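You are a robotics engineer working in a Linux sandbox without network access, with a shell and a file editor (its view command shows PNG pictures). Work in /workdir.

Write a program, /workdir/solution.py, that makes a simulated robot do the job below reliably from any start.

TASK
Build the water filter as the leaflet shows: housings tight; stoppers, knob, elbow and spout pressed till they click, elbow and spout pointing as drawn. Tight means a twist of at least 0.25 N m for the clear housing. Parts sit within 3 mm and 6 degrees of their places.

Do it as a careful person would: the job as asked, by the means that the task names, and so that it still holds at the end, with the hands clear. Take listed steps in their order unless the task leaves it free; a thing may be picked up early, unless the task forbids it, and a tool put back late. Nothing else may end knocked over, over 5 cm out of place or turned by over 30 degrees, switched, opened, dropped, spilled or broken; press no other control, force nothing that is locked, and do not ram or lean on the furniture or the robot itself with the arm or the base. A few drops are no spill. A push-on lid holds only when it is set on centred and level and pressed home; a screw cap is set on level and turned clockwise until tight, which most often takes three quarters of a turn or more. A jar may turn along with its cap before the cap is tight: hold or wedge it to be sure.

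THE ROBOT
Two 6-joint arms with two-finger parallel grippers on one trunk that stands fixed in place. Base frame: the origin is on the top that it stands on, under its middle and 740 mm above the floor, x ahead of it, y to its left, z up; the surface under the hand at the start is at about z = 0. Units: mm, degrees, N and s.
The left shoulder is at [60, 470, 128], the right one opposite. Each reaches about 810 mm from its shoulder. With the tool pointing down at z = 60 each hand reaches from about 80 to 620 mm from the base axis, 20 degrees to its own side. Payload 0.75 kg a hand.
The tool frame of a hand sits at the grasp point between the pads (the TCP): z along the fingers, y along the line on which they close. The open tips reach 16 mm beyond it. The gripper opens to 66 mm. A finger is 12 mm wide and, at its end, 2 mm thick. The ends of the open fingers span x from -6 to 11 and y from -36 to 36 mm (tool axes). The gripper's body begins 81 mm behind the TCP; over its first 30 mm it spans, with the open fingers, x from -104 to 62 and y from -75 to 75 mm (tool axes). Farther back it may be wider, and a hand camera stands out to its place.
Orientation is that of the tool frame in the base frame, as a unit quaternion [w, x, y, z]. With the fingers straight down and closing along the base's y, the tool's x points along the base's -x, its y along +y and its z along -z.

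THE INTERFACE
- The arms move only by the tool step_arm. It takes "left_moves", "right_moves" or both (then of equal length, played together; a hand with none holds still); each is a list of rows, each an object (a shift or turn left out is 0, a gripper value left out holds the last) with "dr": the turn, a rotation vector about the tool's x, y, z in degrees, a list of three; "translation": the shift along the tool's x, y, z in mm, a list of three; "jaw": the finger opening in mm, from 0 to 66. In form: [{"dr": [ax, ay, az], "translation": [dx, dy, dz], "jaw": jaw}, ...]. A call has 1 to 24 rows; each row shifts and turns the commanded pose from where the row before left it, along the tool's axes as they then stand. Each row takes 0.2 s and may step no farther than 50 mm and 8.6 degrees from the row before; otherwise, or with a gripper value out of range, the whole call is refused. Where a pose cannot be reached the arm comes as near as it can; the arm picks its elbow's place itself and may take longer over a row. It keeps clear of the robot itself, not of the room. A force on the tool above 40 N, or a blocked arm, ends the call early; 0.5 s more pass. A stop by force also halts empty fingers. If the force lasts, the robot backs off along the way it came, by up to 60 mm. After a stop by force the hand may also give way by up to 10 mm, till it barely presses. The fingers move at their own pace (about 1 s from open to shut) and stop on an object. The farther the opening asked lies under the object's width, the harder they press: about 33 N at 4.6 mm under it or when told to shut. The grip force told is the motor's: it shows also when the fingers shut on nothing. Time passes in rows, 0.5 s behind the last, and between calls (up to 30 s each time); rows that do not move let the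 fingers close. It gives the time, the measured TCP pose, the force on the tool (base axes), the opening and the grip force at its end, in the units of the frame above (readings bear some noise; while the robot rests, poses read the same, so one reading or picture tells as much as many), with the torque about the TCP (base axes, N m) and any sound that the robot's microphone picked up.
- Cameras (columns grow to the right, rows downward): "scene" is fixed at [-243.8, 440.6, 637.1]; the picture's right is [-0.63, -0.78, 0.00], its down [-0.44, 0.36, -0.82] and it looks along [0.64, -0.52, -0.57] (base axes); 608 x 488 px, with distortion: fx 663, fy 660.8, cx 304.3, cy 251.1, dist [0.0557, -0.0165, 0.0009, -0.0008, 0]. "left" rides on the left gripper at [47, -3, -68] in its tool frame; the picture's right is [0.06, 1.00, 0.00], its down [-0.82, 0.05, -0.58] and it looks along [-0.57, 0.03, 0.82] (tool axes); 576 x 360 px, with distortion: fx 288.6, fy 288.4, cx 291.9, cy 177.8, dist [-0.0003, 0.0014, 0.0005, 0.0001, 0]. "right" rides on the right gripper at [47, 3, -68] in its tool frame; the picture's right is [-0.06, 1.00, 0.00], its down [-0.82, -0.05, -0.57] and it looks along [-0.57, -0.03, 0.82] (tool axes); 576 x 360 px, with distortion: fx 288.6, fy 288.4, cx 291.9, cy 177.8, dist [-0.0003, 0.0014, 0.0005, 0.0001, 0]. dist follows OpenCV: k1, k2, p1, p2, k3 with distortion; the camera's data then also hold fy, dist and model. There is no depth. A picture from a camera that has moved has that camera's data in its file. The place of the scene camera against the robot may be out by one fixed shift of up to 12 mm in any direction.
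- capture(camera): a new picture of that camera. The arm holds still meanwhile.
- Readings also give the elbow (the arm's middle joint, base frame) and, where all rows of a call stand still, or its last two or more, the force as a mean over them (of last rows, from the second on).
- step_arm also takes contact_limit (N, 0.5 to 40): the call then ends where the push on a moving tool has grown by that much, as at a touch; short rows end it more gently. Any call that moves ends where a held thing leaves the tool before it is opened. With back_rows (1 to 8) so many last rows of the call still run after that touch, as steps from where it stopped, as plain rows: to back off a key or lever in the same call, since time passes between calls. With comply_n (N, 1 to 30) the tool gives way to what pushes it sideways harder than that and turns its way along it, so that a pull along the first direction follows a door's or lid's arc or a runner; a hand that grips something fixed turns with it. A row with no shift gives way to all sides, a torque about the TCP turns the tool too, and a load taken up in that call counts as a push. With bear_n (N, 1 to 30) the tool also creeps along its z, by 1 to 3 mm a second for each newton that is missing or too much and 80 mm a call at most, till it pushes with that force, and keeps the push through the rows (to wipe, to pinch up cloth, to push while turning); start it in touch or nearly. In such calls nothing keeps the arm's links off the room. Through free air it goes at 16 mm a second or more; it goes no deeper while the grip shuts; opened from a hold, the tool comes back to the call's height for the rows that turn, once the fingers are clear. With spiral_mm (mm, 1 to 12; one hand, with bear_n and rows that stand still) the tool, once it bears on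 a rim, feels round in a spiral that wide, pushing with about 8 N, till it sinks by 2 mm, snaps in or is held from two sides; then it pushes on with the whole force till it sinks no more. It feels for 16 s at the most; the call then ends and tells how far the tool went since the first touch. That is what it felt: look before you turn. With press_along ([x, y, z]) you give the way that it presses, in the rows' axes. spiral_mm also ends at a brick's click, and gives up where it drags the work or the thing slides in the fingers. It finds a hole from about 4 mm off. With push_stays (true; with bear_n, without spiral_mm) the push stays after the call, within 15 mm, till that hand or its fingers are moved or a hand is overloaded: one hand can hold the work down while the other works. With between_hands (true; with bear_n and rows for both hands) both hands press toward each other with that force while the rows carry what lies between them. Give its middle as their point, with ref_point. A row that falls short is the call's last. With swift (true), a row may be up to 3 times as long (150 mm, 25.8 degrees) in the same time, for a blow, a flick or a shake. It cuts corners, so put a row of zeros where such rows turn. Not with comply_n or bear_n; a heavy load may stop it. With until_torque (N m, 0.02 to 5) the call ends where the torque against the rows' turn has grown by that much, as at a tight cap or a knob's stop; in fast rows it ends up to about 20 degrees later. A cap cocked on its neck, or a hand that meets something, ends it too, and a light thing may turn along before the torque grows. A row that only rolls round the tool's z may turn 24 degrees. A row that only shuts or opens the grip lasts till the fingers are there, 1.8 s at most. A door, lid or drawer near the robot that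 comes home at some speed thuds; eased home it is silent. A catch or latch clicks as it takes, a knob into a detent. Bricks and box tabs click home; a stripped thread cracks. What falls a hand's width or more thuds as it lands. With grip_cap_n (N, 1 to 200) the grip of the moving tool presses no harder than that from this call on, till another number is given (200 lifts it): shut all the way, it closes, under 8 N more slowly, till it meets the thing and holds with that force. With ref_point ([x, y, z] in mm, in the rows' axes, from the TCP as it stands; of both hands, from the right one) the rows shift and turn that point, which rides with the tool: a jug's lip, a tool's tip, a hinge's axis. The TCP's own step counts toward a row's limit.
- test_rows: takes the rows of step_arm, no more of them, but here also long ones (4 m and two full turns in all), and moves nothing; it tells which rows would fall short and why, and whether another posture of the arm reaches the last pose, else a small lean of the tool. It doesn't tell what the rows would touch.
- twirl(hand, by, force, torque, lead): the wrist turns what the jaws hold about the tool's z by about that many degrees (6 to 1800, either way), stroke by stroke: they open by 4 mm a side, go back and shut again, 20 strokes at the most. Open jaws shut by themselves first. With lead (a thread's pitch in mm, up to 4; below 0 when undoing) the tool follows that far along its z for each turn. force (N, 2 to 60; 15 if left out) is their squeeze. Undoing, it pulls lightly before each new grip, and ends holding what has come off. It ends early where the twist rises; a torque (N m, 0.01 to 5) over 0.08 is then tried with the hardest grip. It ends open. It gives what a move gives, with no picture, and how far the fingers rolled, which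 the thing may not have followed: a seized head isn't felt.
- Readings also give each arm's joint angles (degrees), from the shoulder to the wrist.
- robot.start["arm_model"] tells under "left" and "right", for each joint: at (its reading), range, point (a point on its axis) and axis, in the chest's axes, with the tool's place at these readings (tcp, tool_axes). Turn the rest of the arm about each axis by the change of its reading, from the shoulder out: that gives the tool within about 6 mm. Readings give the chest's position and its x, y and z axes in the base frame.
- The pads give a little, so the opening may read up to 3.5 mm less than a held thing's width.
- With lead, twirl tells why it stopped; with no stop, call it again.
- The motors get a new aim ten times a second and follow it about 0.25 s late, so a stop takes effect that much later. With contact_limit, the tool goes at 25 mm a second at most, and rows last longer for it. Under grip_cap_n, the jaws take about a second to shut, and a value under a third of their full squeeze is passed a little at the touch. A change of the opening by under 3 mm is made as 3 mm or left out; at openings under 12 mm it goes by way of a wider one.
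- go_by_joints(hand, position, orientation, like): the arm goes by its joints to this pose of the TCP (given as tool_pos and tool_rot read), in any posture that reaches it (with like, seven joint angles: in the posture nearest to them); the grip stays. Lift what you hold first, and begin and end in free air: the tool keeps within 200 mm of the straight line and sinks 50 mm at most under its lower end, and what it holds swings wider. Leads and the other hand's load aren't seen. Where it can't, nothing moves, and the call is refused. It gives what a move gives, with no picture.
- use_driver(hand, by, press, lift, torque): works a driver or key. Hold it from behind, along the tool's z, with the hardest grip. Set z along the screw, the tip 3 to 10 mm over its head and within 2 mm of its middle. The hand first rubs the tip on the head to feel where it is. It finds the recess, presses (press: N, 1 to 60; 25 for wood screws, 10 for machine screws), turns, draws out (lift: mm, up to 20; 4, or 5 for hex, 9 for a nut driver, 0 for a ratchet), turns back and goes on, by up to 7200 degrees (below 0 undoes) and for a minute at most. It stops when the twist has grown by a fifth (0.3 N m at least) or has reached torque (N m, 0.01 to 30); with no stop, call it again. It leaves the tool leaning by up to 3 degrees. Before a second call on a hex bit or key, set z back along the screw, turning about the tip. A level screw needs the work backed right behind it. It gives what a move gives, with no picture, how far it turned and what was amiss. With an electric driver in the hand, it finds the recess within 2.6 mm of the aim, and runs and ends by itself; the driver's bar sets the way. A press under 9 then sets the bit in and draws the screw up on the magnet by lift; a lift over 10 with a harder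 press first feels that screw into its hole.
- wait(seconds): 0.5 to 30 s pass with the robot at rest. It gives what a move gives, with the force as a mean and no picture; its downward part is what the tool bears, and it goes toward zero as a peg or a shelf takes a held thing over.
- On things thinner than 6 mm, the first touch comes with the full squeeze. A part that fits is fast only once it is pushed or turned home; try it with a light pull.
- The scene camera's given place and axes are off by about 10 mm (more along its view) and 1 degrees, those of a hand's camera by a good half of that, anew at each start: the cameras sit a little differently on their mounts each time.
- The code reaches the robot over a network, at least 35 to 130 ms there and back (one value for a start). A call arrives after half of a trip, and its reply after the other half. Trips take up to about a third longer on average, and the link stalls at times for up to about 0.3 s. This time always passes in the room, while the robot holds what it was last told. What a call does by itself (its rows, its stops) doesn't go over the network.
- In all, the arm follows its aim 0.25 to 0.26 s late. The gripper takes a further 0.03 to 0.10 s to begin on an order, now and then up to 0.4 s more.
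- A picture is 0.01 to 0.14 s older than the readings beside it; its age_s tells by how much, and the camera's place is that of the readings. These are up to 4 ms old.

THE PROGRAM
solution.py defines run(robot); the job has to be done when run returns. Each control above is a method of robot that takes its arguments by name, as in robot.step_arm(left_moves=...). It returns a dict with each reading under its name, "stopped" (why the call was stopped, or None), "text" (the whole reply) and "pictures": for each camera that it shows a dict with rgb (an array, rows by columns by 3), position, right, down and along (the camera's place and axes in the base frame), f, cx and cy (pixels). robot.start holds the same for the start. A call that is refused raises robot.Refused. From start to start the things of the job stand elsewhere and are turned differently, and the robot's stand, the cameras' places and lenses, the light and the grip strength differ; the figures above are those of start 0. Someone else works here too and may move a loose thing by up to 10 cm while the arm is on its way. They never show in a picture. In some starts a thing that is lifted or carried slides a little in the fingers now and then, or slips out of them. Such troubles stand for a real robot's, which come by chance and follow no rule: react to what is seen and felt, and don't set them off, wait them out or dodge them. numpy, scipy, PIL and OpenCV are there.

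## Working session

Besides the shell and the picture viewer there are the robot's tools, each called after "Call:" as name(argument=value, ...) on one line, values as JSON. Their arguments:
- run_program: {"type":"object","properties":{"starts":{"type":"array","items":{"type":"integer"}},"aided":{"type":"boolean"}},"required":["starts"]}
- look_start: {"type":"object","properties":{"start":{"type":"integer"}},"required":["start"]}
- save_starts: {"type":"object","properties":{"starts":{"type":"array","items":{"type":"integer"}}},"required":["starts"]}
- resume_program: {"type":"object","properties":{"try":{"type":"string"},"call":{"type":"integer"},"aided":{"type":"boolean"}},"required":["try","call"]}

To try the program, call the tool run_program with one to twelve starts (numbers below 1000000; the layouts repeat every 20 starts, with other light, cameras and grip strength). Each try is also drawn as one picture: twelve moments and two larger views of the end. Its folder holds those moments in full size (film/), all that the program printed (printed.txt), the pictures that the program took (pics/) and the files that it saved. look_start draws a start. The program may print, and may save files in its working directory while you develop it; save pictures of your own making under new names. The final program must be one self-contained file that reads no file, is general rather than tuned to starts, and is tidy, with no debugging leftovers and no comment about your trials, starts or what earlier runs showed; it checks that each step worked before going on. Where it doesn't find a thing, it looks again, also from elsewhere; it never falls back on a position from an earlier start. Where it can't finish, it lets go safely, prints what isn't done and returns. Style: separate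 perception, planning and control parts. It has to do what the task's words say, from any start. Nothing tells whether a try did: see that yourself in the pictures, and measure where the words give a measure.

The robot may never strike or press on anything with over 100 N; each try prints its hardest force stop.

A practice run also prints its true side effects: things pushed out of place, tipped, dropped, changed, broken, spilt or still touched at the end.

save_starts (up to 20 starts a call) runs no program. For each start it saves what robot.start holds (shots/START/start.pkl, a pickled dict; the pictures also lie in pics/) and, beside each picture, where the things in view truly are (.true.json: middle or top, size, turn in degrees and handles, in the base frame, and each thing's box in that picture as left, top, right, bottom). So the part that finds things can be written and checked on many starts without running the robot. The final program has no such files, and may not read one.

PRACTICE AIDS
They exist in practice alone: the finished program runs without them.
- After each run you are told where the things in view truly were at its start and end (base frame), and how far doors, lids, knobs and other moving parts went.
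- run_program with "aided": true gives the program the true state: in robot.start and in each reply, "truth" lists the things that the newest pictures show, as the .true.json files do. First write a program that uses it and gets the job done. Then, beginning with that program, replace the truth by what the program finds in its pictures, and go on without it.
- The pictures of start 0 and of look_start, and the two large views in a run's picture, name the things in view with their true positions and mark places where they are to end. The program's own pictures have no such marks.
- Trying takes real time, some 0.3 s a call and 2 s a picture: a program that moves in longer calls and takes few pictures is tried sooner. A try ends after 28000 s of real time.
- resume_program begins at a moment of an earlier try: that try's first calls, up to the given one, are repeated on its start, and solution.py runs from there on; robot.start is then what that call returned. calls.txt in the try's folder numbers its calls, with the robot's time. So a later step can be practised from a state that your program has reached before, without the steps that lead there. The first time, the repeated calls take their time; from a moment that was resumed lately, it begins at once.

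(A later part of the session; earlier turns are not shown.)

```bash
cd /workdir && cat src/a_geometry.py src/b_shapes.py src/c_parts.py
```

```text
import contextlib
import copy
import functools

import cv2
import numpy as np
from scipy.linalg import block_diag
from scipy.sparse.csgraph import dijkstra
from scipy.spatial.transform import Rotation

# =============================================================================
# Geometry. A pose is a 4 x 4 matrix; lengths are in mm and angles in degrees.
# =============================================================================

UP = np.array([0.0, 0.0, 1.0])


def shift(x=0.0, y=0.0, z=0.0):
    pose = np.eye(4)
    pose[:3, 3] = x, y, z
    return pose


def turn(x=0.0, y=0.0, z=0.0):
    """The pose that turns by the rotation vector (x, y, z)."""
    pose = np.eye(4)
    pose[:3, :3] = cv2.Rodrigues(np.radians([x, y, z]))[0]
    return pose


def turn_of(pose):
    return Rotation.from_matrix(pose[:3, :3]).as_rotvec(degrees=True)


def from_vector(vector):
    """The pose for three shifts followed by three turns."""
    pose = turn(*vector[3:6])
    pose[:3, 3] = vector[:3]
    return pose


def to_vector(pose):
    return np.r_[pose[:3, 3], turn_of(pose)]


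def inverse(pose):
    result = np.eye(4)
    result[:3, :3] = pose[:3, :3].T
    result[:3, 3] = -pose[:3, :3].T @ pose[:3, 3]
    return result


def apply(pose, points):
    return np.asarray(points, float) @ pose[:3, :3].T + pose[:3, 3]


def length(vectors):
    return np.linalg.norm(vectors, axis=-1)


def unit(vectors):
    vectors = np.asarray(vectors, float)
    return vectors / np.maximum(length(vectors), 1e-12)[..., None]


def wrap(angle):
    return (angle + 180.0) % 360.0 - 180.0


def heading(vector):
    return float(np.degrees(np.arctan2(vector[1], vector[0])))


def angle_between(a, b):
    return float(np.degrees(np.arccos(np.clip(unit(a) @ unit(b), -1.0, 1.0))))


def grid_of(*ranges):
    return np.stack(np.meshgrid(*ranges, indexing="ij"), -1).reshape(-1, len(ranges)).astype(float)


def blend(start, end, share):
    """The pose that lies this share of the straight way from start to end."""
    pose = start @ turn(*(share * turn_of(inverse(start) @ end)))
    pose[:3, 3] = start[:3, 3] + share * (end[:3, 3] - start[:3, 3])
    return pose


def from_axes(x, y, z, origin):
    pose = np.eye(4)
    u, _, vt = np.linalg.svd(np.column_stack([x, y, z]))
    pose[:3, :3] = u @ vt
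    pose[:3, 3] = origin
    return pose


def carry_motion(pose):
    """The matrix that carries a small motion (three shifts, three turns) out of this pose's frame."""
    matrix = np.kron(np.eye(2), pose[:3, :3])
    matrix[:3, 3:] = np.radians(np.cross(pose[:3, 3], pose[:3, :3].T).T)
    return matrix


# =============================================================================
# Shapes: solids, the outlines that they show to an eye, and what they hide.
# =============================================================================

class Cylinder:
    """A cylinder from end a to end b. It may show its rims ("a", "b") and its sides ("s").

    With a bore it is a tube; "A" and "B" are then the bore's rims. Only a tube that
    is open can be seen through. A soft rim "b" is rounded and shows only against the background.
    A glossy side mirrors the background where the eye grazes it, and rim "a" does not show there.
    """

    def __init__(self, a, b, radius, shows="abs", bore=0.0, is_open=False, soft=0.0, glossy=False, hides=True):
        self.a, self.b = np.array(a, float), np.array(b, float)
        self.radius, self.bore, self.shows = radius, bore, shows
        self.is_open, self.soft, self.glossy, self.hides = is_open, soft, glossy, hides
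        self.height = length(self.b - self.a)
        self.axis = (self.b - self.a) / self.height
        self.u = unit(np.cross(self.axis, np.eye(3)[np.argmin(np.abs(self.axis))]))
        self.v = np.cross(self.axis, self.u)

    def _circle(self, middle, radius, spacing):
        angles = np.linspace(0, 2 * np.pi, max(12, int(2 * np.pi * radius / spacing)), endpoint=False)
        cos, sin = np.cos(angles)[:, None], np.sin(angles)[:, None]
        return middle + radius * (cos * self.u + sin * self.v), cos * self.v - sin * self.u

    def outline(self, eye, spacing):
        rims = {"a": (self.a, self.radius), "b": (self.b, self.radius),
                "A": (self.a, self.bore), "B": (self.b, self.bore)}
        pieces = []
        for name in filter(rims.get, self.shows):
            points, tangents = self._circle(*rims[name], spacing)
            if name == "b" and self.soft:
                points, tangents = rounded(points, tangents, unit(points - self.b), self.axis, self.soft, eye)
            if name == "a" and self.glossy:
                steep = np.abs((unit(points - self.a) * unit(eye - points)).sum(1)) > 0.3
                points, tangents = points[steep], tangents[steep]
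            pieces.append((points, tangents))
        across = eye - self.a - ((eye - self.a) @ self.axis) * self.axis
        if "s" in self.shows and length(across) > 1.05 * self.radius:
            cos = self.radius / length(across)
            count = max(1, int(self.height / spacing))
            along = self.a + np.outer((np.arange(count) + 0.5) / count, self.b - self.a)
            for sign in (-1, 1):
                out = cos * unit(across) + sign * np.sqrt(1 - cos ** 2) * np.cross(self.axis, unit(across))
                pieces.append((along + self.radius * out, np.tile(self.axis, (count, 1))))
        return pieces

    def _within(self, radius, start, rays):
        """The stretch of each ray that lies within this radius of the axis."""
        flat_start = start - (start @ self.axis) * self.axis
        flat = rays - np.outer(rays @ self.axis, self.axis)
        a, b = (flat * flat).sum(1) + 1e-12, flat @ flat_start
        root = np.sqrt(np.maximum(b * b - a * (flat_start @ flat_start - radius ** 2), 0.0))
        return (-b - root) / a, (-b + root) / a

    def blocks(self, eye, points, grow):
        start, rays = eye - self.a, points - eye
        rise = rays @ self.axis + 1e-12
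        ends = (np.array([[-grow], [self.height + grow]]) - start @ self.axis) / rise
        near, far = self._within(self.radius + grow, start, rays)
        near = np.maximum(np.maximum(near, ends.min(0)), 0.0)
        far = np.minimum(np.minimum(far, ends.max(0)), 1.0)
        blocked = far > near
        if self.is_open:
            hole_near, hole_far = self._within(self.bore - grow, start, rays)
            blocked &= (near < hole_near) | (far > hole_far)
        return blocked

    def distance(self, points):
        along = (points - self.a) @ self.axis
        radial = length(points - self.a - along[..., None] * self.axis) - self.radius
        beyond = np.abs(along - self.height / 2) - self.height / 2
        outside = np.hypot(np.maximum(radial, 0), np.maximum(beyond, 0))
        return outside + np.minimum(np.maximum(radial, beyond), 0)

    def skin(self):
        middles = np.linspace(self.a, self.b, 2 + int(self.height / 25))
        return np.vstack([middles] + [self._circle(middle, self.radius, 99)[0][::2] for middle in middles])


class Box:
    """A box between two corners. It may show its top ("t"), foot ("f") and upright ("u") edges."""

    def __init__(self, low, high, shows="tfu", soft=0.0, hides=True):
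        self.low, self.high = np.array(low, float), np.array(high, float)
        self.shows, self.soft, self.hides = shows, soft, hides

    def outline(self, eye, spacing):
        (x0, y0, z0), (x1, y1, z1) = self.low, self.high
        corners = [(x0, y0), (x1, y0), (x1, y1), (x0, y1)]
        faces = np.array([(0, -1, 0), (1, 0, 0), (0, 1, 0), (-1, 0, 0)], float)
        pieces = []
        for k, (here, there) in enumerate(zip(corners, corners[1:] + corners[:1])):
            edges = {"t": ((*here, z1), (*there, z1), UP), "f": ((*here, z0), (*there, z0), -UP),
                     "u": ((*here, z0), (*here, z1), faces[k - 1])}
            for start, end, other_face in map(edges.get, self.shows):
                piece = straight_piece(start, end, spacing)
                pieces.append(rounded(*piece, faces[k], other_face, self.soft, eye) if self.soft else piece)
        return pieces

    def blocks(self, eye, points, grow):
        rays = points - eye + 1e-12
        first, second = (self.low - grow - eye) / rays, (self.high + grow - eye) / rays
        near, far = np.minimum(first, second).max(1), np.maximum(first, second).min(1)
        return np.minimum(far, 1.0) > np.maximum(near, 0.0)

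    def distance(self, points):
        beyond = np.maximum(self.low - points, points - self.high)
        return length(np.maximum(beyond, 0)) + np.minimum(beyond.max(-1), 0)

    def skin(self):
        return grid_of(*np.linspace(self.low, self.high, 3).T)


class Pipe:
    """A bent pipe along a line of close points. It shows its sides."""

    soft = 0.0
    hides = True

    def __init__(self, line, radius):
        self.line, self.radius = np.array(line, float), radius
        self.tangents = unit(np.gradient(self.line, axis=0))
        self.way = np.r_[0, np.cumsum(length(np.diff(self.line, axis=0)))]

    def outline(self, eye, spacing):
        stops = np.arange(spacing / 2, self.way[-1], spacing)
        points, tangents = (np.column_stack([np.interp(stops, self.way, column) for column in rows.T])
                            for rows in (self.line, self.tangents))
        sight = unit(points - eye)
        clear = np.abs((sight * tangents).sum(1)) < 0.9
        out = self.radius * unit(np.cross(tangents, sight))
        return [((points + sign * out)[clear], tangents[clear]) for sign in (-1, 1)]

    def blocks(self, eye, points, grow):
        reach, line = length(points - eye), self.line - eye
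        along = unit(points - eye) @ line.T
        nearest = np.clip(along, 0, reach[:, None])
        return ((line * line).sum(1) - 2 * along * nearest + nearest ** 2).min(1) < (self.radius + grow) ** 2

    def distance(self, points):
        return length(points[..., None, :] - self.line[::2]).min(-1) - self.radius

    def skin(self):
        return self.line[::4]


def straight_piece(start, end, spacing):
    start, end = np.array(start, float), np.array(end, float)
    count = max(1, int(length(end - start) / spacing))
    return (start + np.outer((np.arange(count) + 0.5) / count, end - start),
            np.tile(unit(end - start), (count, 1)))


def rounded(points, tangents, face, other_face, radius, eye):
    """The silhouette of an edge between two faces that is rounded by this radius."""
    core = points - radius * (face + other_face)
    out = unit(np.cross(tangents, core - eye))
    out *= np.sign((out * (face + other_face)).sum(1))[:, None]
    on_edge = ((out * face).sum(1) > -0.03) & ((out * other_face).sum(1) > -0.03)
    return (core + radius * out)[on_edge], tangents[on_edge]


def hidden_by(solids, eye, points, grow):
    hidden = np.zeros(len(points), bool)
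    for solid in solids:
        if solid.hides:
            hidden |= solid.blocks(eye, points, grow - 0.3 * solid.soft)
    return hidden


def outline_of(solids, eye, spacing):
    """Points and tangents of the edges of these solids that the eye can see."""
    pieces = [piece for solid in solids for piece in solid.outline(eye, spacing)]
    points, tangents = (np.vstack(column) for column in zip(*pieces))
    seen = ~hidden_by(solids, eye, points, -0.15)
    return points[seen], tangents[seen]


def distance_to(solids, points):
    return np.min([solid.distance(points) for solid in solids], axis=0)


# =============================================================================
# The kit: the shape of each part about its own foot, and where it belongs.
# =============================================================================

def post(x, y, low, high, radius, shows="abs", **options):
    return Cylinder((x, y, low), (x, y, high), radius, shows, **options)


def ridge(start, end, low, high, radius, shows="s"):
    """A low wall with a rounded top, along x or y."""
    return [Box((*np.subtract(start, radius), low), (*np.add(end, radius), high - radius), "", hides=False),
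            Cylinder((*start, high - radius), (*end, high - radius), radius, shows, hides=False)]


def fence(middle, half, low, high, radius, corner=0.0, shows="s"):
    (x0, y0), (x1, y1) = np.subtract(middle, half), np.add(middle, half)
    sides = [((x0 + corner, y), (x1 - corner, y)) for y in (y0, y1)]
    sides += [((x, y0 + corner), (x, y1 - corner)) for x in (x0, x1)]
    return [solid for start, end in sides for solid in ridge(start, end, low, high, radius, shows)]


def on_axis(*heights):
    return [(0, 0, z) for z in heights]


class Pinch:
    """A way to take a part between the pads, told in a frame on the part.

    The pads meet the frame's z axis, depth beyond the TCP, and reach down to the height tip. They
    close along its y turned by one of the yaws, and the hand may lean about that line.
    """

    def __init__(self, width, tip, depth, frame=np.eye(4), yaws=(0,), leans=range(-90, 91, 10), cost=0.0,
                 play=6.0, presses=True):
        self.width, self.tip, self.depth, self.frame = width, tip, depth, frame
        self.yaws, self.leans, self.cost, self.presses = yaws, leans, cost, presses
        self.opening = width + 2 * play


class Kind:
    """A sort of thing. Turned about its z by a multiple of symmetry it is the same (0: by any angle).

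    Rests are its poses on a level floor, marks are the points where it shows each colour, and clarity is the
    share of its edges that a picture shows. It is held with the force grip and let go at the height drop.
    """

    def __init__(self, name, solids, symmetry=0, pinches=(), rests=(), marks=None, clarity=0.8,
                 clicks=False, grip=200.0, drop=0.0):
        self.name, self.solids, self.symmetry = name, solids, symmetry
        self.pinches, self.clicks, self.grip, self.drop = pinches, clicks, grip, drop
        self.rests, self.marks, self.clarity = list(rests), marks or {"any": on_axis(0)}, clarity
        self.skin = np.vstack([solid.skin() for solid in solids])
        self.bounds = Box(self.skin.min(0) - 5, self.skin.max(0) + 5)
        self.twins = np.array([turn(z=angle) for angle in range(0, 360, symmetry or 15)])


TRAY_TOP = 4.0
TRAY_HALF = np.array([138.5, 128.5])
BASE_HALF = np.array([150.0, 75.0])
DECK = 32.0
NECK_TOP = 48.0
NECKS = [(-95.0, 35.0), (0.0, 35.0), (95.0, 35.0)]
INLET, VALVE, FRAME, OUTLET = [(x, -44.0) for x in (-118.0, -52.0, 30.0, 118.0)]
RING_RACKS = [(-82.0, y, 10.8) for y in (-84.0, 0.0, 84.0)]
ELBOW_RACK, SPOUT_RACK = (-5.0, 70.0, 5.0), (12.0, -91.0, 7.0)

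STANDING = np.eye(4)
TRAY_SOLIDS = [Box((-140, -130, -9), (140, 130, 2), "", hides=False)] + fence((0, 0), TRAY_HALF, 0, 11.5, 1.6, 8)
SPOUT_LINE = ([(0.0, 0.0, z) for z in np.arange(44.0, 104.0, 3.0)]
              + [(44 - 44 * np.cos(a), 0.0, 104 + 44 * np.sin(a)) for a in np.linspace(0, np.pi, 47)]
              + [(88.0, 0.0, 101.0), (88.0, 0.0, 98.0)])

BASE = Kind(
    "base", [Box((*-BASE_HALF, 2), (*BASE_HALF, DECK), "tu", soft=3.0)]
    + [post(*neck, DECK, NECK_TOP, 21, soft=1.9) for neck in NECKS]
    + [post(*neck, NECK_TOP, 65, 5, "bs", soft=2.5) for neck in NECKS]
    + [post(*INLET, DECK, 44.5, 11, "absB", bore=5), post(*VALVE, DECK, 36.3, 12.1),
       post(*VALVE, 36.3, 47, 3.5, ""), post(*OUTLET, DECK, 50.5, 13, "bB", bore=6.6)]
    + fence(FRAME, (38.2, 26.2), DECK, 38, 1.8, shows=""), 360, rests=[STANDING])
LEFT_TRAY = Kind(
    "left tray", TRAY_SOLIDS + [solid for x, y, z in RING_RACKS for side in (-12, 12)
                                for solid in ridge((x - 30, y + side), (x + 30, y + side), 2, z, 2)],
    360, rests=[STANDING], clarity=0.62)
RIGHT_TRAY = Kind(
    "right tray", TRAY_SOLIDS + [post(*ELBOW_RACK[:2], TRAY_TOP, 18, 11, "absB", bore=5),
                                 post(*SPOUT_RACK[:2], TRAY_TOP, 22, 12, "abs")],
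    360, rests=[STANDING], clarity=0.62)
RING = Kind(
    "ring", [post(0, 0, 0.4, 4.6, 26, "absAB", bore=21.5, is_open=True)],
    pinches=[Pinch(52, 0.3, 13, leans=(-10, 0, 10), cost=1.0), Pinch(52, -2.5, 12, leans=range(-50, 51, 10))],
    rests=[STANDING], marks={"blue": [apply(turn(z=angle), (23.7, 0, 2.5)) for angle in range(0, 360, 45)]},
    grip=16.0, drop=7.0)
SEDIMENT, CARBON, CERAMIC = CARTRIDGES = [Kind(
    colour + " cartridge", [post(0, 0, 0, 5, 16.9, "as"), post(0, 0, 5, 89.4, 16.3, "absB", bore=6.5)],
    pinches=[Pinch(33, 52, 8)], rests=[STANDING, shift(z=16.6) @ turn(y=90)],
    marks={colour: on_axis(15, 30, 45, 60)}, clarity=clarity)
    for colour, clarity in (("white", 0.64), ("black", 0.72), ("orange", 0.75))]
STOPPER = Kind(
    "stopper", [post(0, 0, 0, 8, 4.8, "as"), post(0, 0, 8, 17.9, 11.9, "abs", soft=1.0)],
    pinches=[Pinch(23.5, 10.5, 12)],
    rests=[STANDING, shift(z=11.9) @ turn(y=90), shift(z=3.2) @ turn(y=44), shift(z=17.9) @ turn(y=180)],
    marks={"green": grid_of((-5, 5), (-5, 5), [13])}, clicks=True)
HOUSING = Kind(
    "housing", [post(0, 0, 0, 14, 25.9, "as"), post(0, 0, 14, 116.5, 24.2, "as"),
                post(0, 0, 116.5, 120.3, 25.7), post(0, 0, 120.3, 136, 17.8)],
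    pinches=[Pinch(48.5, 92, 8)], rests=[STANDING, shift(z=25.8) @ turn(y=90)],
    marks={"white": grid_of((-8, 8), (-8, 8), [130])}, clarity=0.58)
CATCHER = Kind(
    "drip catcher", [Box((-35.2, -23.2, 0), (35.2, 23.2, 20.2), soft=2.0)], 180,
    pinches=[Pinch(46, 9, 10, shift(x), leans=range(-50, 51, 10), cost=abs(x) / 20) for x in (0, -10, 10, -18, 18)],
    rests=[STANDING], marks={"grey": grid_of((-24, 0, 24), (-12, 12), [10])}, clarity=0.68)
KNOB = Kind(
    "knob", [post(0, 0, 0, 17.6, 14.7, glossy=True)],
    pinches=[Pinch(29.5, 4, 10)], rests=[STANDING, shift(z=14.8) @ turn(y=90)],
    marks={"grey": grid_of((-6, 6), (-6, 6), [9])}, clicks=True)
ELBOW = Kind(
    "elbow", [post(0, 0, 0, 13, 4.5, "as"), post(0, 0, 13, 36, 9, soft=1.5),
              Cylinder((0, 0, 26.5), (22, 0, 26.5), 7.5, "bs"), Cylinder((22, 0, 26.5), (26, 0, 26.5), 6.3)], 360,
    pinches=[Pinch(18, 18, 9, yaws=(0, 180), leans=range(-50, 51, 5)),
             Pinch(35, 21, 11.5, shift(8.5), (90, 270), cost=0.3, play=4.5),
             Pinch(18, 28, 13, yaws=(-15, 15, 165, 195), leans=range(-50, 51, 5), cost=1.5),
             Pinch(15, 21, 10, shift(17), (0, 180), range(-20, 21, 5), cost=1.5, presses=False)]
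    + [Pinch(width, -5, 10, shift(x, 0, z) @ turn(x=side), (0, 180), (-20, 0, 20), cost=0.5, play=4.5, presses=False)
       for width, x, z in ((15, 20, 26.5), (36, 0, 18)) for side in (-90, 90)],
    rests=[shift(z=9) @ turn(x=90), shift(z=9) @ turn(x=-90)],
    marks={"blue": [(24.5, 0, 26.5)], "white": on_axis(17, 24, 31) + [(12, 0, 26.5)]}, clarity=0.6, clicks=True)
SPOUT = Kind(
    "spout", [post(0, 0, 0, 17, 6, "as"), post(0, 0, 17, 42.3, 10), Pipe(SPOUT_LINE, 4.5),
              post(88, 0, 87, 97, 5.5, "s")], 360,
    pinches=[Pinch(9, 82, 9, yaws=(-15, 0, 15), leans=range(-50, 51, 10)),
             Pinch(20, 24, 9, yaws=range(0, 360, 20), cost=1.0)],
    rests=[shift(z=8) @ turn(x=92), shift(z=8) @ turn(x=-92)], marks={"any": SPOUT_LINE[::12]},
    clarity=0.56, clicks=True)

# The leaflet, step by step: kinds of parts and their seats in the frame of the base.
STEPS = [[(RING, shift(*neck, DECK)) for neck in NECKS],
         [(kind, shift(*neck, 48.7)) for kind, neck in zip(CARTRIDGES, NECKS)],
         [(STOPPER, shift(*neck, 131.3)) for neck in NECKS],
         [(HOUSING, shift(*neck, 46.0)) for neck in NECKS],
         [(CATCHER, shift(*FRAME, DECK)), (KNOB, shift(*VALVE, 37.0)), (ELBOW, shift(*INLET, 31.5) @ turn(z=180))],
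         [(SPOUT, shift(*OUTLET, 33.5) @ turn(z=180))]]
PARTS = [kind for step in STEPS for kind, _ in step]
THREAD_PITCH, THREAD_LENGTH = 3.0, 9.3
TRAYS = [LEFT_TRAY, RIGHT_TRAY]
RACKS = {RING: (LEFT_TRAY, RING_RACKS), ELBOW: (RIGHT_TRAY, [ELBOW_RACK]), SPOUT: (RIGHT_TRAY, [SPOUT_RACK])}
```

```bash
cd /workdir && cat src/d_kinematics.py src/e_vision.py src/f_calibration.py
```

```text
# =============================================================================
# Kinematics: where a hand truly is for given joint readings, and the reverse.
# =============================================================================

JOINT_AXES = (2, 1, 1, 2, 1, 2)
JOINT_SHIFTS = np.array([(0, 0, 0), (0, 0, 0), (60, 0, 300), (0, 0, 200), (0, 0, 100), (0, 0, 199.7)])
REAL_JOINTS = [0, 1, 3, 4, 5, 6]


def chain(root, joints):
    """The poses of the six links (the last is the tool) for one or many rows of joint angles."""
    joints = np.radians(joints)
    poses = []
    for k, axis in enumerate(JOINT_AXES):
        link = np.tile(shift(*JOINT_SHIFTS[k]), joints.shape[:-1] + (1, 1))
        i, j = (axis + 1) % 3, (axis + 2) % 3
        link[..., i, i] = link[..., j, j] = np.cos(joints[..., k])
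        link[..., j, i] = np.sin(joints[..., k])
        link[..., i, j] = -link[..., j, i]
        poses.append((poses[-1] if poses else root) @ link)
    return poses


def solve_chain(root, tools):
    """Joint angles (elbow up, wrist bent down) for tool poses; not a number where out of reach."""
    tools = inverse(root) @ tools
    upper, fore, hand = length(JOINT_SHIFTS[2]), JOINT_SHIFTS[3:5, 2].sum(), JOINT_SHIFTS[5, 2]
    crank = np.arctan2(JOINT_SHIFTS[2, 0], JOINT_SHIFTS[2, 2])
    wrist = tools[..., :3, 3] - hand * tools[..., :3, 2]
    span = length(wrist)
    span = np.where((span < upper + fore) & (span > 50), span, np.nan)
    waist = np.arctan2(wrist[..., 1], wrist[..., 0])
    shoulder = (np.arctan2(length(wrist[..., :2]), wrist[..., 2]) - crank
                - np.arccos((upper ** 2 + span ** 2 - fore ** 2) / (2 * upper * span)))
    elbow = np.pi + crank - np.arccos((upper ** 2 + fore ** 2 - span ** 2) / (2 * upper * fore))
    zero = np.zeros_like(waist)
    forearm = chain(np.eye(4), np.degrees(np.stack([waist, shoulder, elbow, zero, zero, zero], -1)))[2]
    rest = np.swapaxes(forearm[..., :3, :3], -1, -2) @ tools[..., :3, :3]
    return np.degrees(np.stack([waist, shoulder, elbow, np.arctan2(rest[..., 1, 2], rest[..., 0, 2]),
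                                np.arccos(np.clip(rest[..., 2, 2], -1, 1)),
                                np.arctan2(rest[..., 2, 1], -rest[..., 2, 0])], -1))


class ArmModel:
    """One arm with its hand camera. Root, joint offsets and camera mount are found by calibration."""

    def __init__(self, side, start):
        data = start["arm_model"][side]
        sense = np.sign(data["axis"][0][2])
        self.side = side
        self.signs = np.array([sense, 1, 1, sense, 1, sense])
        self.limits = np.sort(np.array(data["range"])[REAL_JOINTS] * self.signs[:, None], axis=1)
        self.nominal_root = shift(*np.round(np.add(start["chest position"], data["point"][1])))
        self.nominal_mount = inverse(self.read_tool(start)) @ given_camera_pose(start["pictures"][side])
        self.set_errors(np.zeros(18))

    def set_errors(self, errors):
        self.errors = errors
        self.root = self.nominal_root @ from_vector(errors[:6])
        self.offsets = errors[6:12]
        self.mount = self.nominal_mount @ from_vector(errors[12:])

    def read_tool(self, reply):
        pose = shift(*reply[self.side + "_tool_pos"])
        pose[:3, :3] = Rotation.from_quat(np.roll(reply[self.side + "_tool_rot"], -1)).as_matrix()
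        return pose

    def read_joints(self, reply):
        """The joint readings, made finer by the reading of the tool's pose."""
        joints = np.array(reply[self.side + "_joint angles"])[REAL_JOINTS] * self.signs
        links = chain(self.nominal_root, joints)
        weights = np.repeat([1 / 0.15, 1 / 0.05], 3)
        slope = joint_motions(links, links[-1]) * weights[:, None]
        miss = to_vector(inverse(links[-1]) @ self.read_tool(reply)) * weights
        return joints + np.linalg.solve(slope.T @ slope + np.eye(6) / 0.035 ** 2, slope.T @ miss)

    def links(self, joints):
        return chain(self.root, joints + self.offsets)

    def tool(self, joints):
        return self.links(joints)[-1]

    def nominal_tool(self, joints):
        """The tool's pose as the robot reads it and is told it."""
        return chain(self.nominal_root, joints)[-1]

    def joints_for(self, tools):
        return solve_chain(self.root, tools) - self.offsets


def joint_motions(links, frame):
    """Columns: the small motion, in this frame, that one degree of each joint gives the hand."""
    return np.column_stack([carry_motion(inverse(frame) @ link)[:, 3 + axis]
                            for link, axis in zip(links, JOINT_AXES)])


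def given_camera_pose(picture):
    return from_axes(picture["right"], picture["down"], picture["along"], picture["position"])


# =============================================================================
# Perception, part one: pictures, and fitting a known shape to their edges.
# =============================================================================

# Lines of one finger in the tool frame; y counts outward from the pad.
FINGER_EDGES = [((8.47, 2.18, 15.0), (13.6, 13.2, -10.2)), ((6.5, -0.05, 15.8), (-0.8, -0.1, 15.6)),
                ((-2.1, 0.05, 14.0), (-21.7, 5.57, -40.0))]
FINGER_HULLS = [[(8.3, 1.8, 15.8), (7.5, 0, 15.8), (-1.6, 0, 15.6), (-36, 9.6, -79), (-36, 60, -79), (22.5, 32.3, -54)],
                [(27, 10, -45), (27, 30, -45), (27, 42, -54), (-20, 42, -70), (-20, 12, -70)]]


class View:
    """One picture of a hand camera, with the arm's readings and what the hand held."""

    def __init__(self, picture, model, joints, jaw, load=None):
        self.model, self.joints, self.jaw, self.load = model, joints, jaw, load
        self.focal = np.array([picture["f"], picture.get("fy", picture["f"])])
        self.middle = np.array([picture["cx"], picture["cy"]])
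        self.distortion = np.array(picture.get("dist", np.zeros(5)), float)
        self.image = cv2.GaussianBlur(np.asarray(picture["rgb"], np.float32), (0, 0), 0.7)
        self.image *= balancing_gains(self.image[::4, ::4].reshape(-1, 3))
        self.slope_x = cv2.Scharr(self.image, -1, 1, 0) / 32
        self.slope_y = cv2.Scharr(self.image, -1, 0, 1) / 32
        self.refresh()

    def refresh(self):
        """Takes over the arm's present calibration."""
        self.tool = self.model.tool(self.joints)
        self.pose = self.tool @ self.model.mount
        self.inside = np.pad(np.ones(np.subtract(self.image.shape[:2], 6), np.float32), 3)
        self.free = self.inside * (cv2.dilate(self._finger_mask() | self._load_mask(), np.ones((9, 9))) == 0)
        self._fields = {}

    def _finger_mask(self):
        mask = np.zeros(self.image.shape[:2], np.uint8)
        for hull in FINGER_HULLS:
            for side in (-1, 1):
                corners = self.project(apply(inverse(self.model.mount), finger_points(hull, self.jaw, side)))
                cv2.fillConvexPoly(mask, cv2.convexHull(corners.astype(np.int32)), 1)
        return mask

    def _load_mask(self):
        rows, columns = self.image.shape[:2]
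        if self.load is None:
            return np.zeros((rows, columns), np.uint8)
        thing, in_tool = self.load
        camera = inverse(in_tool) @ self.model.mount
        grid = np.stack(np.meshgrid(np.arange(1.5, columns, 4), np.arange(1.5, rows, 4)), -1)
        far = apply(camera, 500 * self.rays(grid.reshape(-1, 2)))
        mask = hidden_by(thing.kind.solids, camera[:3, 3], far, 0.5).reshape(grid.shape[:2]).astype(np.uint8)
        return cv2.resize(mask, (columns, rows), interpolation=cv2.INTER_NEAREST)

    def project(self, points):
        """Pixels of points that are given in the camera's frame."""
        flat = points[..., :2] / np.maximum(points[..., 2:], 1.0)
        x, y = flat[..., 0], flat[..., 1]
        square = np.minimum(x * x + y * y, 2.0)
        k1, k2, p1, p2 = self.distortion[:4]
        gain = 1 + k1 * square + k2 * square ** 2 + 2 * (p1 * y + p2 * x)
        return np.stack([x * gain + p2 * square, y * gain + p1 * square], -1) * self.focal + self.middle

    def pixels(self, points):
        return self.project(apply(inverse(self.pose), points))

    def rays(self, pixels):
        return unit(np.column_stack([(pixels - self.middle) / self.focal, np.ones(len(pixels))]))

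    def colours(self):
        """For each name of a colour, where the picture shows it."""
        light = self.image.mean(2)
        red, green, blue = np.moveaxis(self.image, 2, 0) / (light + 10)
        plain = (np.abs(red - blue) < 0.3) & (green - np.maximum(red, blue) < 0.1)
        masks = {"green": green - np.maximum(red, blue) > 0.1, "blue": blue - red > 0.27, "orange": red - blue > 0.4,
                 "black": plain & (light < 95), "grey": light < 125, "white": plain & (light > 100), "any": light >= 0}
        masks = {name: mask.astype(np.float32) for name, mask in masks.items()}
        return {**masks, "blue": cv2.dilate(masks["blue"], np.ones((7, 7)))}

    def edge_field(self, blur, whole):
        """Edge directions as doubled-angle vectors of capped strength, smeared by blur pixels."""
        if (blur, whole) not in self._fields:
            x, y = self.slope_x, self.slope_y
            field = np.dstack([(x * x - y * y).sum(2), 2 * (x * y).sum(2)])
            size = length(field) + 1e-6
            field *= (np.clip((np.sqrt(size) - 2.5) / 9, 0, 1) * (self.inside if whole else self.free) / size)[..., None]
            self._fields[blur, whole] = cv2.GaussianBlur(field, (0, 0), blur) * max(1.0, blur / 1.6)
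        return self._fields[blur, whole]

    def find_edges(self, pixels, normals, reach, whole):
        """For each pixel the offset along its normal to the likeliest edge, and that edge's weight."""
        offsets = np.arange(-reach - 1, reach + 1.01, 0.5)
        grid = pixels[:, None] + offsets[None, :, None] * normals[:, None]
        x, y = sample(self.slope_x, grid), sample(self.slope_y, grid)
        across = length(x * normals[:, None, :1] + y * normals[:, None, 1:])
        along = length(y * normals[:, None, :1] - x * normals[:, None, 1:])
        peaks = ((across >= np.roll(across, 1, 1)) & (across > np.roll(across, -1, 1)) & (across > 1.8 * along)
                 & (sample(self.inside if whole else self.free, grid) > 0.99))
        merit = (peaks * np.sqrt(across) * np.exp(-0.5 * (offsets / reach) ** 2))[:, 1:-1]
        rows, best = np.arange(len(pixels)), merit.argmax(1) + 1
        before, peak, after = (across[rows, best + k] for k in (-1, 0, 1))
        weights = np.clip((peak - 3) / 14, 0, 1) * (merit.max(1) > 0)
        fine = 0.25 * (before - after) / np.minimum(before - 2 * peak + after, -1e-6)
        return np.where(weights > 0, offsets[best] + fine, 0.0), weights


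def balancing_gains(colours):
    """Gains for red, green and blue that make the picture's brighter half grey and of a standard brightness."""
    light = colours.mean(1)
    cast = np.median((colours / (light[:, None] + 1e-6))[light >= np.median(light)], axis=0)
    return 180.0 / max(np.percentile(light, 92), 90.0) / np.clip(cast, 0.8, 1.25)


def finger_points(points, jaw, side):
    return (np.array(points, float) + (0, jaw / 2, 0)) * (1, side, 1)


def sample(image, pixels):
    """The image's values at an array of pixels; zero outside it."""
    grid = pixels.astype(np.float32)
    values = cv2.remap(image, grid if grid.ndim == 3 else grid[None], None, cv2.INTER_LINEAR, borderValue=0)
    return values if grid.ndim == 3 else values[0]


class Contour:
    """The edges that a shape at some pose should show in one view, and how they move with the pose."""

    def __init__(self, view, points, tangents, in_camera):
        self.view = view
        self.pixels = view.project(apply(in_camera, points))
        ahead = unit(view.project(apply(in_camera, points + 0.05 * tangents)) - self.pixels)
        self.normals = np.column_stack([-ahead[:, 1], ahead[:, 0]])
        moves = [np.broadcast_to(axis, points.shape) for axis in np.eye(3)]
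        moves += [np.radians(np.cross(axis, points)) for axis in np.eye(3)]
        moved = view.project(apply(in_camera, points + 0.01 * np.array(moves)))
        self.motion = np.moveaxis(moved - self.pixels, 0, -1) / 0.01
        self.slope = np.einsum("ni,nik->nk", self.normals, self.motion)

    def match(self, moves, blur, whole):
        """The summed agreement with the picture's edges after each of many small moves."""
        pixels = self.pixels + (moves @ self.motion.reshape(-1, 6).T).reshape(len(moves), -1, 2)
        x, y = self.normals.T
        values = sample(self.view.edge_field(blur, whole), pixels)
        return values.reshape(len(moves), -1) @ np.column_stack([x * x - y * y, 2 * x * y]).ravel()


class Fit:
    """A fitted pose, the share of its edges that the pictures bear out, and the evidence for it."""

    def __init__(self, pose, score=0.0, count=0, information=None, pull=None):
        self.pose, self.score, self.count = pose, score, count
        self.information, self.pull = information, pull


class Fitter:
    """Finds the pose of one shape in some views. Blockers are things that may hide it."""

    def __init__(self, views, solids, blockers=(), in_hand=False):
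        self.views, self.solids, self.blockers, self.in_hand = views, solids, blockers, in_hand

    def contours(self, pose, pixel_step):
        found = []
        for view in self.views:
            in_camera = inverse(view.pose) @ pose
            eye = inverse(in_camera)[:3, 3]
            distance = max(60.0, min(solid.distance(eye) for solid in self.solids))
            points, tangents = outline_of(self.solids, eye, distance * pixel_step / view.focal[0])
            seen = self._visible(view, apply(pose, points)) if len(points) else []
            if np.sum(seen) >= 6:
                found.append(Contour(view, points[seen], tangents[seen], in_camera))
        return found

    def _visible(self, view, points):
        local = apply(inverse(view.pose), points)
        pixels = view.project(local)
        seen = sample(view.free, pixels) > 0.99
        if self.in_hand:
            between = np.abs(apply(inverse(view.tool), points)[:, 1]) < view.jaw / 2 - 0.5
            seen |= between & (sample(view.inside, pixels) > 0.99)
        seen &= local[:, 2] > 15
        seen[seen] = ~behind(self.blockers, view.pose[:3, 3], points[seen])
        return seen

    def colour_share(self, colour, points):
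        """The share of these points that show this colour, where they are in sight."""
        shown = [value for view in self.views
                 for value in sample(view.colours[colour], view.pixels(points))[self._visible(view, points)]]
        return (sum(shown) + 0.1) / (len(shown) + 0.1)

    def fit(self, guess, covariance, tries=3):
        """The best fit near a guess; the covariance is that of the guess, in its own frame."""
        starts = [(np.zeros(6), 3.0)] + self._starts(guess, covariance, tries)
        fits = [self.refine(guess @ from_vector(move), guess, covariance, reach) for move, reach in starts]

        def merit(fit):
            move = to_vector(inverse(guess) @ fit.pose)
            return fit.score * fit.count / (fit.count + 10) - 0.004 * move @ np.linalg.solve(covariance, move)

        return max(fits, key=merit)

    def fit_nearest(self, guess, covariances):
        """The fit under the first covariance, unless a later and wider one bears out clearly more edges."""
        best = self.fit(guess, covariances[0], 1)
        for covariance in covariances[1:]:
            if best.score < 0.8:
                fit = self.fit(guess, covariance)
                if fit.score > best.score + 0.1 and fit.count > 0.6 * best.count:
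                    best = fit
        return best

    def _starts(self, guess, covariance, tries):
        """Promising moves away from the guess, by a random search that narrows down."""
        contours = self.contours(guess, 7.0) if tries else []
        if not contours:
            return []
        motion = np.vstack([contour.motion.reshape(-1, 6) for contour in contours])
        metric = 2 * motion.T @ motion / len(motion)
        doubt = np.sqrt(np.trace(metric @ covariance))
        random, root = np.random.default_rng(0), np.linalg.cholesky(covariance)
        moves = random.normal(size=(int(np.clip(100 * doubt, 300, 5000)), 6)) @ root.T
        moves[0] = 0
        blurs = [4.0, 4.0, 2.0, 2.0] if doubt > 12 else [2.0, 2.0, 1.2]
        for level, blur in enumerate(blurs):
            if level:
                nudges = random.normal(size=(len(moves), 120, 6)) @ root.T * 0.45 ** level
                nudges[:, 0] = 0
                moves = (moves[:, None] + nudges).reshape(-1, 6)
            merit = sum(contour.match(moves, blur, self.in_hand) for contour in contours)
            moves = distinct_best(moves, merit, metric, 1.5 * blur, 3 * tries)
        return [(move, min(3 + 0.2 * doubt, 10)) for move in moves[:tries]]

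    def refine(self, pose, guess, covariance, reach=3.0):
        """Draws the contour onto the nearest edges, by robust least squares."""
        stiffness = np.linalg.inv(covariance)
        for reach in np.geomspace(reach, 1.8, 5 if reach > 4.5 else 3):
            contours = self.contours(pose, 3.0)
            if not contours:
                return Fit(guess)
            edges = [c.view.find_edges(c.pixels, c.normals, round(2 * reach) / 2, self.in_hand) for c in contours]
            offsets, strengths = (np.concatenate(column) for column in zip(*edges))
            slope = np.vstack([contour.slope for contour in contours])
            home, move = to_vector(inverse(pose) @ guess), np.zeros(6)
            for _ in range(4):
                weights = strengths / (1 + ((offsets - slope @ move) / (0.3 * reach)) ** 2) ** 1.5
                information, pull = slope.T @ (weights[:, None] * slope), slope.T @ (weights * offsets)
                move = np.linalg.solve(information + stiffness, pull + stiffness @ home)
            pose = pose @ from_vector(move)
        borne_out = np.minimum(strengths * 5, 1) * np.exp(-0.5 * ((offsets - slope @ move) / 0.9) ** 2)
        return Fit(pose, float(borne_out.mean()), len(offsets), information, pull - information @ move)


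def behind(things, eye, points):
    """Which of the points are hidden from the eye by one of these things."""
    hidden = np.zeros(len(points), bool)
    for thing in things:
        back = inverse(thing.pose)
        local_eye, local = apply(back, eye), apply(back, points)
        near = thing.kind.bounds.blocks(local_eye, local, 0.0)
        if near.any():
            hidden[near] |= hidden_by(thing.kind.solids, local_eye, local[near], 0.3)
    return hidden


def distinct_best(moves, merit, metric, gap, count):
    """The best few moves that lie at least gap pixels from one another."""
    moves, chosen = moves[np.argsort(-merit)], []
    while len(moves) and len(chosen) < count:
        chosen.append(moves[0])
        apart = moves - moves[0]
        moves = moves[((apart @ metric) * apart).sum(1) > gap ** 2]
    return np.array(chosen)


def spread_about(frame, pose, spreads):
    """The covariance, in the pose's frame, of independent spreads along and about another frame's axes."""
    carry = carry_motion(inverse(pose) @ frame)
    return carry @ np.diag(np.square(spreads)) @ carry.T


class FingerLines:
    """The sharp edges of both fingers, as a shape that a Fitter can place."""

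    hides = False

    def __init__(self, jaw):
        self.edges = [finger_points(edge, jaw, side) for edge in FINGER_EDGES for side in (-1, 1)]

    def outline(self, eye, spacing):
        return [straight_piece(start, end, spacing * length(end - start) / 25) for start, end in self.edges]

    def distance(self, point):
        return length(point)


class FingerFitter(Fitter):
    """Finds the fingers, and with them the tool frame, in one view."""

    def __init__(self, view):
        super().__init__([view], [FingerLines(view.jaw)], in_hand=True)

    def _visible(self, view, points):
        return sample(view.inside, view.pixels(points)) > 0.99


# =============================================================================
# Perception, part two: calibrating both arms on the things that they see.
# =============================================================================

ARM_SPREADS = np.r_[[6, 6, 4, 1, 1, 1], [2.5, 1.5, 1.5, 4, 3, 2], [4, 3.5, 8, 0.4, 0.4, 0.4]]
READING_SPREADS = np.array([0.3, 0.3, 0.4, 0.08, 0.08, 0.08])
SHAPE_SPREADS = np.array([0.2, 0.2, 0.5, 0.4, 0.4, 0.05])
FINGER_SPREADS = np.array([0.15, 0.1, 0.3, 0.3, 0.3, 0.1])
FINGERTIP_SPREAD = 9.0


class Calibration:
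    """Least squares over the arms' errors and the poses of resting things, from all sightings of them."""

    def __init__(self, models):
        self.models = models
        self.values = np.zeros(18 * len(models))
        self.stiffness = np.diag(1 / np.tile(ARM_SPREADS, len(models)) ** 2)
        self.homes, self.columns, self.sightings = {}, {}, []
        for model in models:
            typical = model.joints_for(shift(*(model.root[:3, 3] * (1, 0.3, 1) + (280, 0, 0))) @ turn(y=180))
            slope = self._camera_slope(model, typical, model.tool(typical))[:3]
            slope[:, self._arm_columns(model)][:, 12:] = 0
            self.stiffness += slope.T @ slope / FINGERTIP_SPREAD ** 2
        self.covariance = np.linalg.inv(self.stiffness)

    def _arm_columns(self, model):
        first = 18 * self.models.index(model)
        return slice(first, first + 18)

    def _camera_slope(self, model, joints, frame):
        """How the camera moves, in this frame, with each unknown."""
        links = model.links(joints)
        slope = np.zeros((6, len(self.values)))
        slope[:, self._arm_columns(model)] = np.hstack([
            carry_motion(inverse(frame) @ model.root), joint_motions(links, frame),
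            carry_motion(inverse(frame) @ links[-1] @ model.mount)])
        return slope

    def add_thing(self, thing, home, covariance):
        """Takes in a thing that is thought to be at home, within this covariance."""
        self.homes[thing] = home
        self.columns[thing] = slice(len(self.values), len(self.values) + 6)
        self.values = np.r_[self.values, to_vector(inverse(home) @ thing.pose)]
        self.stiffness = block_diag(self.stiffness, np.linalg.inv(covariance))
        self.covariance = block_diag(self.covariance, covariance)

    def _expect(self, model, joints, thing):
        """The pose of a thing (None: the fingers) in the camera, its slope by the unknowns, and its noise."""
        tool = model.tool(joints)
        pose = tool if thing is None else thing.pose
        slope = -self._camera_slope(model, joints, pose)
        if thing is None:
            slope[:, self._arm_columns(model)][:, :12] = 0
            noise = np.diag(FINGER_SPREADS ** 2)
        else:
            slope[:, self.columns[thing]] = np.eye(6)
            noise = spread_about(tool, pose, READING_SPREADS) + np.diag(SHAPE_SPREADS ** 2)
        return inverse(tool @ model.mount) @ pose, slope, noise

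    def doubt(self, view, thing):
        """The covariance of where the thing will show in this view."""
        _, slope, noise = self._expect(view.model, view.joints, thing)
        return slope @ self.covariance @ slope.T + noise

    def camera_doubt(self, view, pose):
        """The covariance of where a thing that truly has this pose will show in this view."""
        slope = self._camera_slope(view.model, view.joints, pose)
        return slope @ self.covariance @ slope.T

    def add_sighting(self, view, thing, fit, weight=1.0):
        values, axes = np.linalg.eigh(weight * fit.information + 1e-9 * np.eye(6))
        root = np.sqrt(np.maximum(values, 1e-9))[:, None] * axes.T
        self.sightings.append((view.model, view.joints, thing, inverse(view.pose) @ fit.pose, root,
                               np.linalg.solve(root.T, weight * fit.pull)))

    def forget_things(self):
        """Drops all sightings but those of the fingers."""
        self.sightings = [sighting for sighting in self.sightings if sighting[2] is None]

    def solve(self, rounds=3):
        for number in range(rounds):
            matrix, pull = self.stiffness.copy(), -self.stiffness @ self.values
            for model, joints, thing, seen, root, target in self.sightings:
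                expected, slope, noise = self._expect(model, joints, thing)
                miss = target - root @ to_vector(inverse(seen) @ expected)
                weight = np.linalg.inv(np.eye(6) + root @ noise @ root.T)
                if number:
                    weight /= 1 + miss @ weight @ miss / 16
                slope = root @ slope
                matrix += slope.T @ weight @ slope
                pull += slope.T @ weight @ miss
            self.covariance = np.linalg.inv(matrix)
            self.values = self.values + self.covariance @ pull
            for model in self.models:
                model.set_errors(self.values[self._arm_columns(model)])
            for thing, columns in self.columns.items():
                thing.pose = self.homes[thing] @ from_vector(self.values[columns])
```

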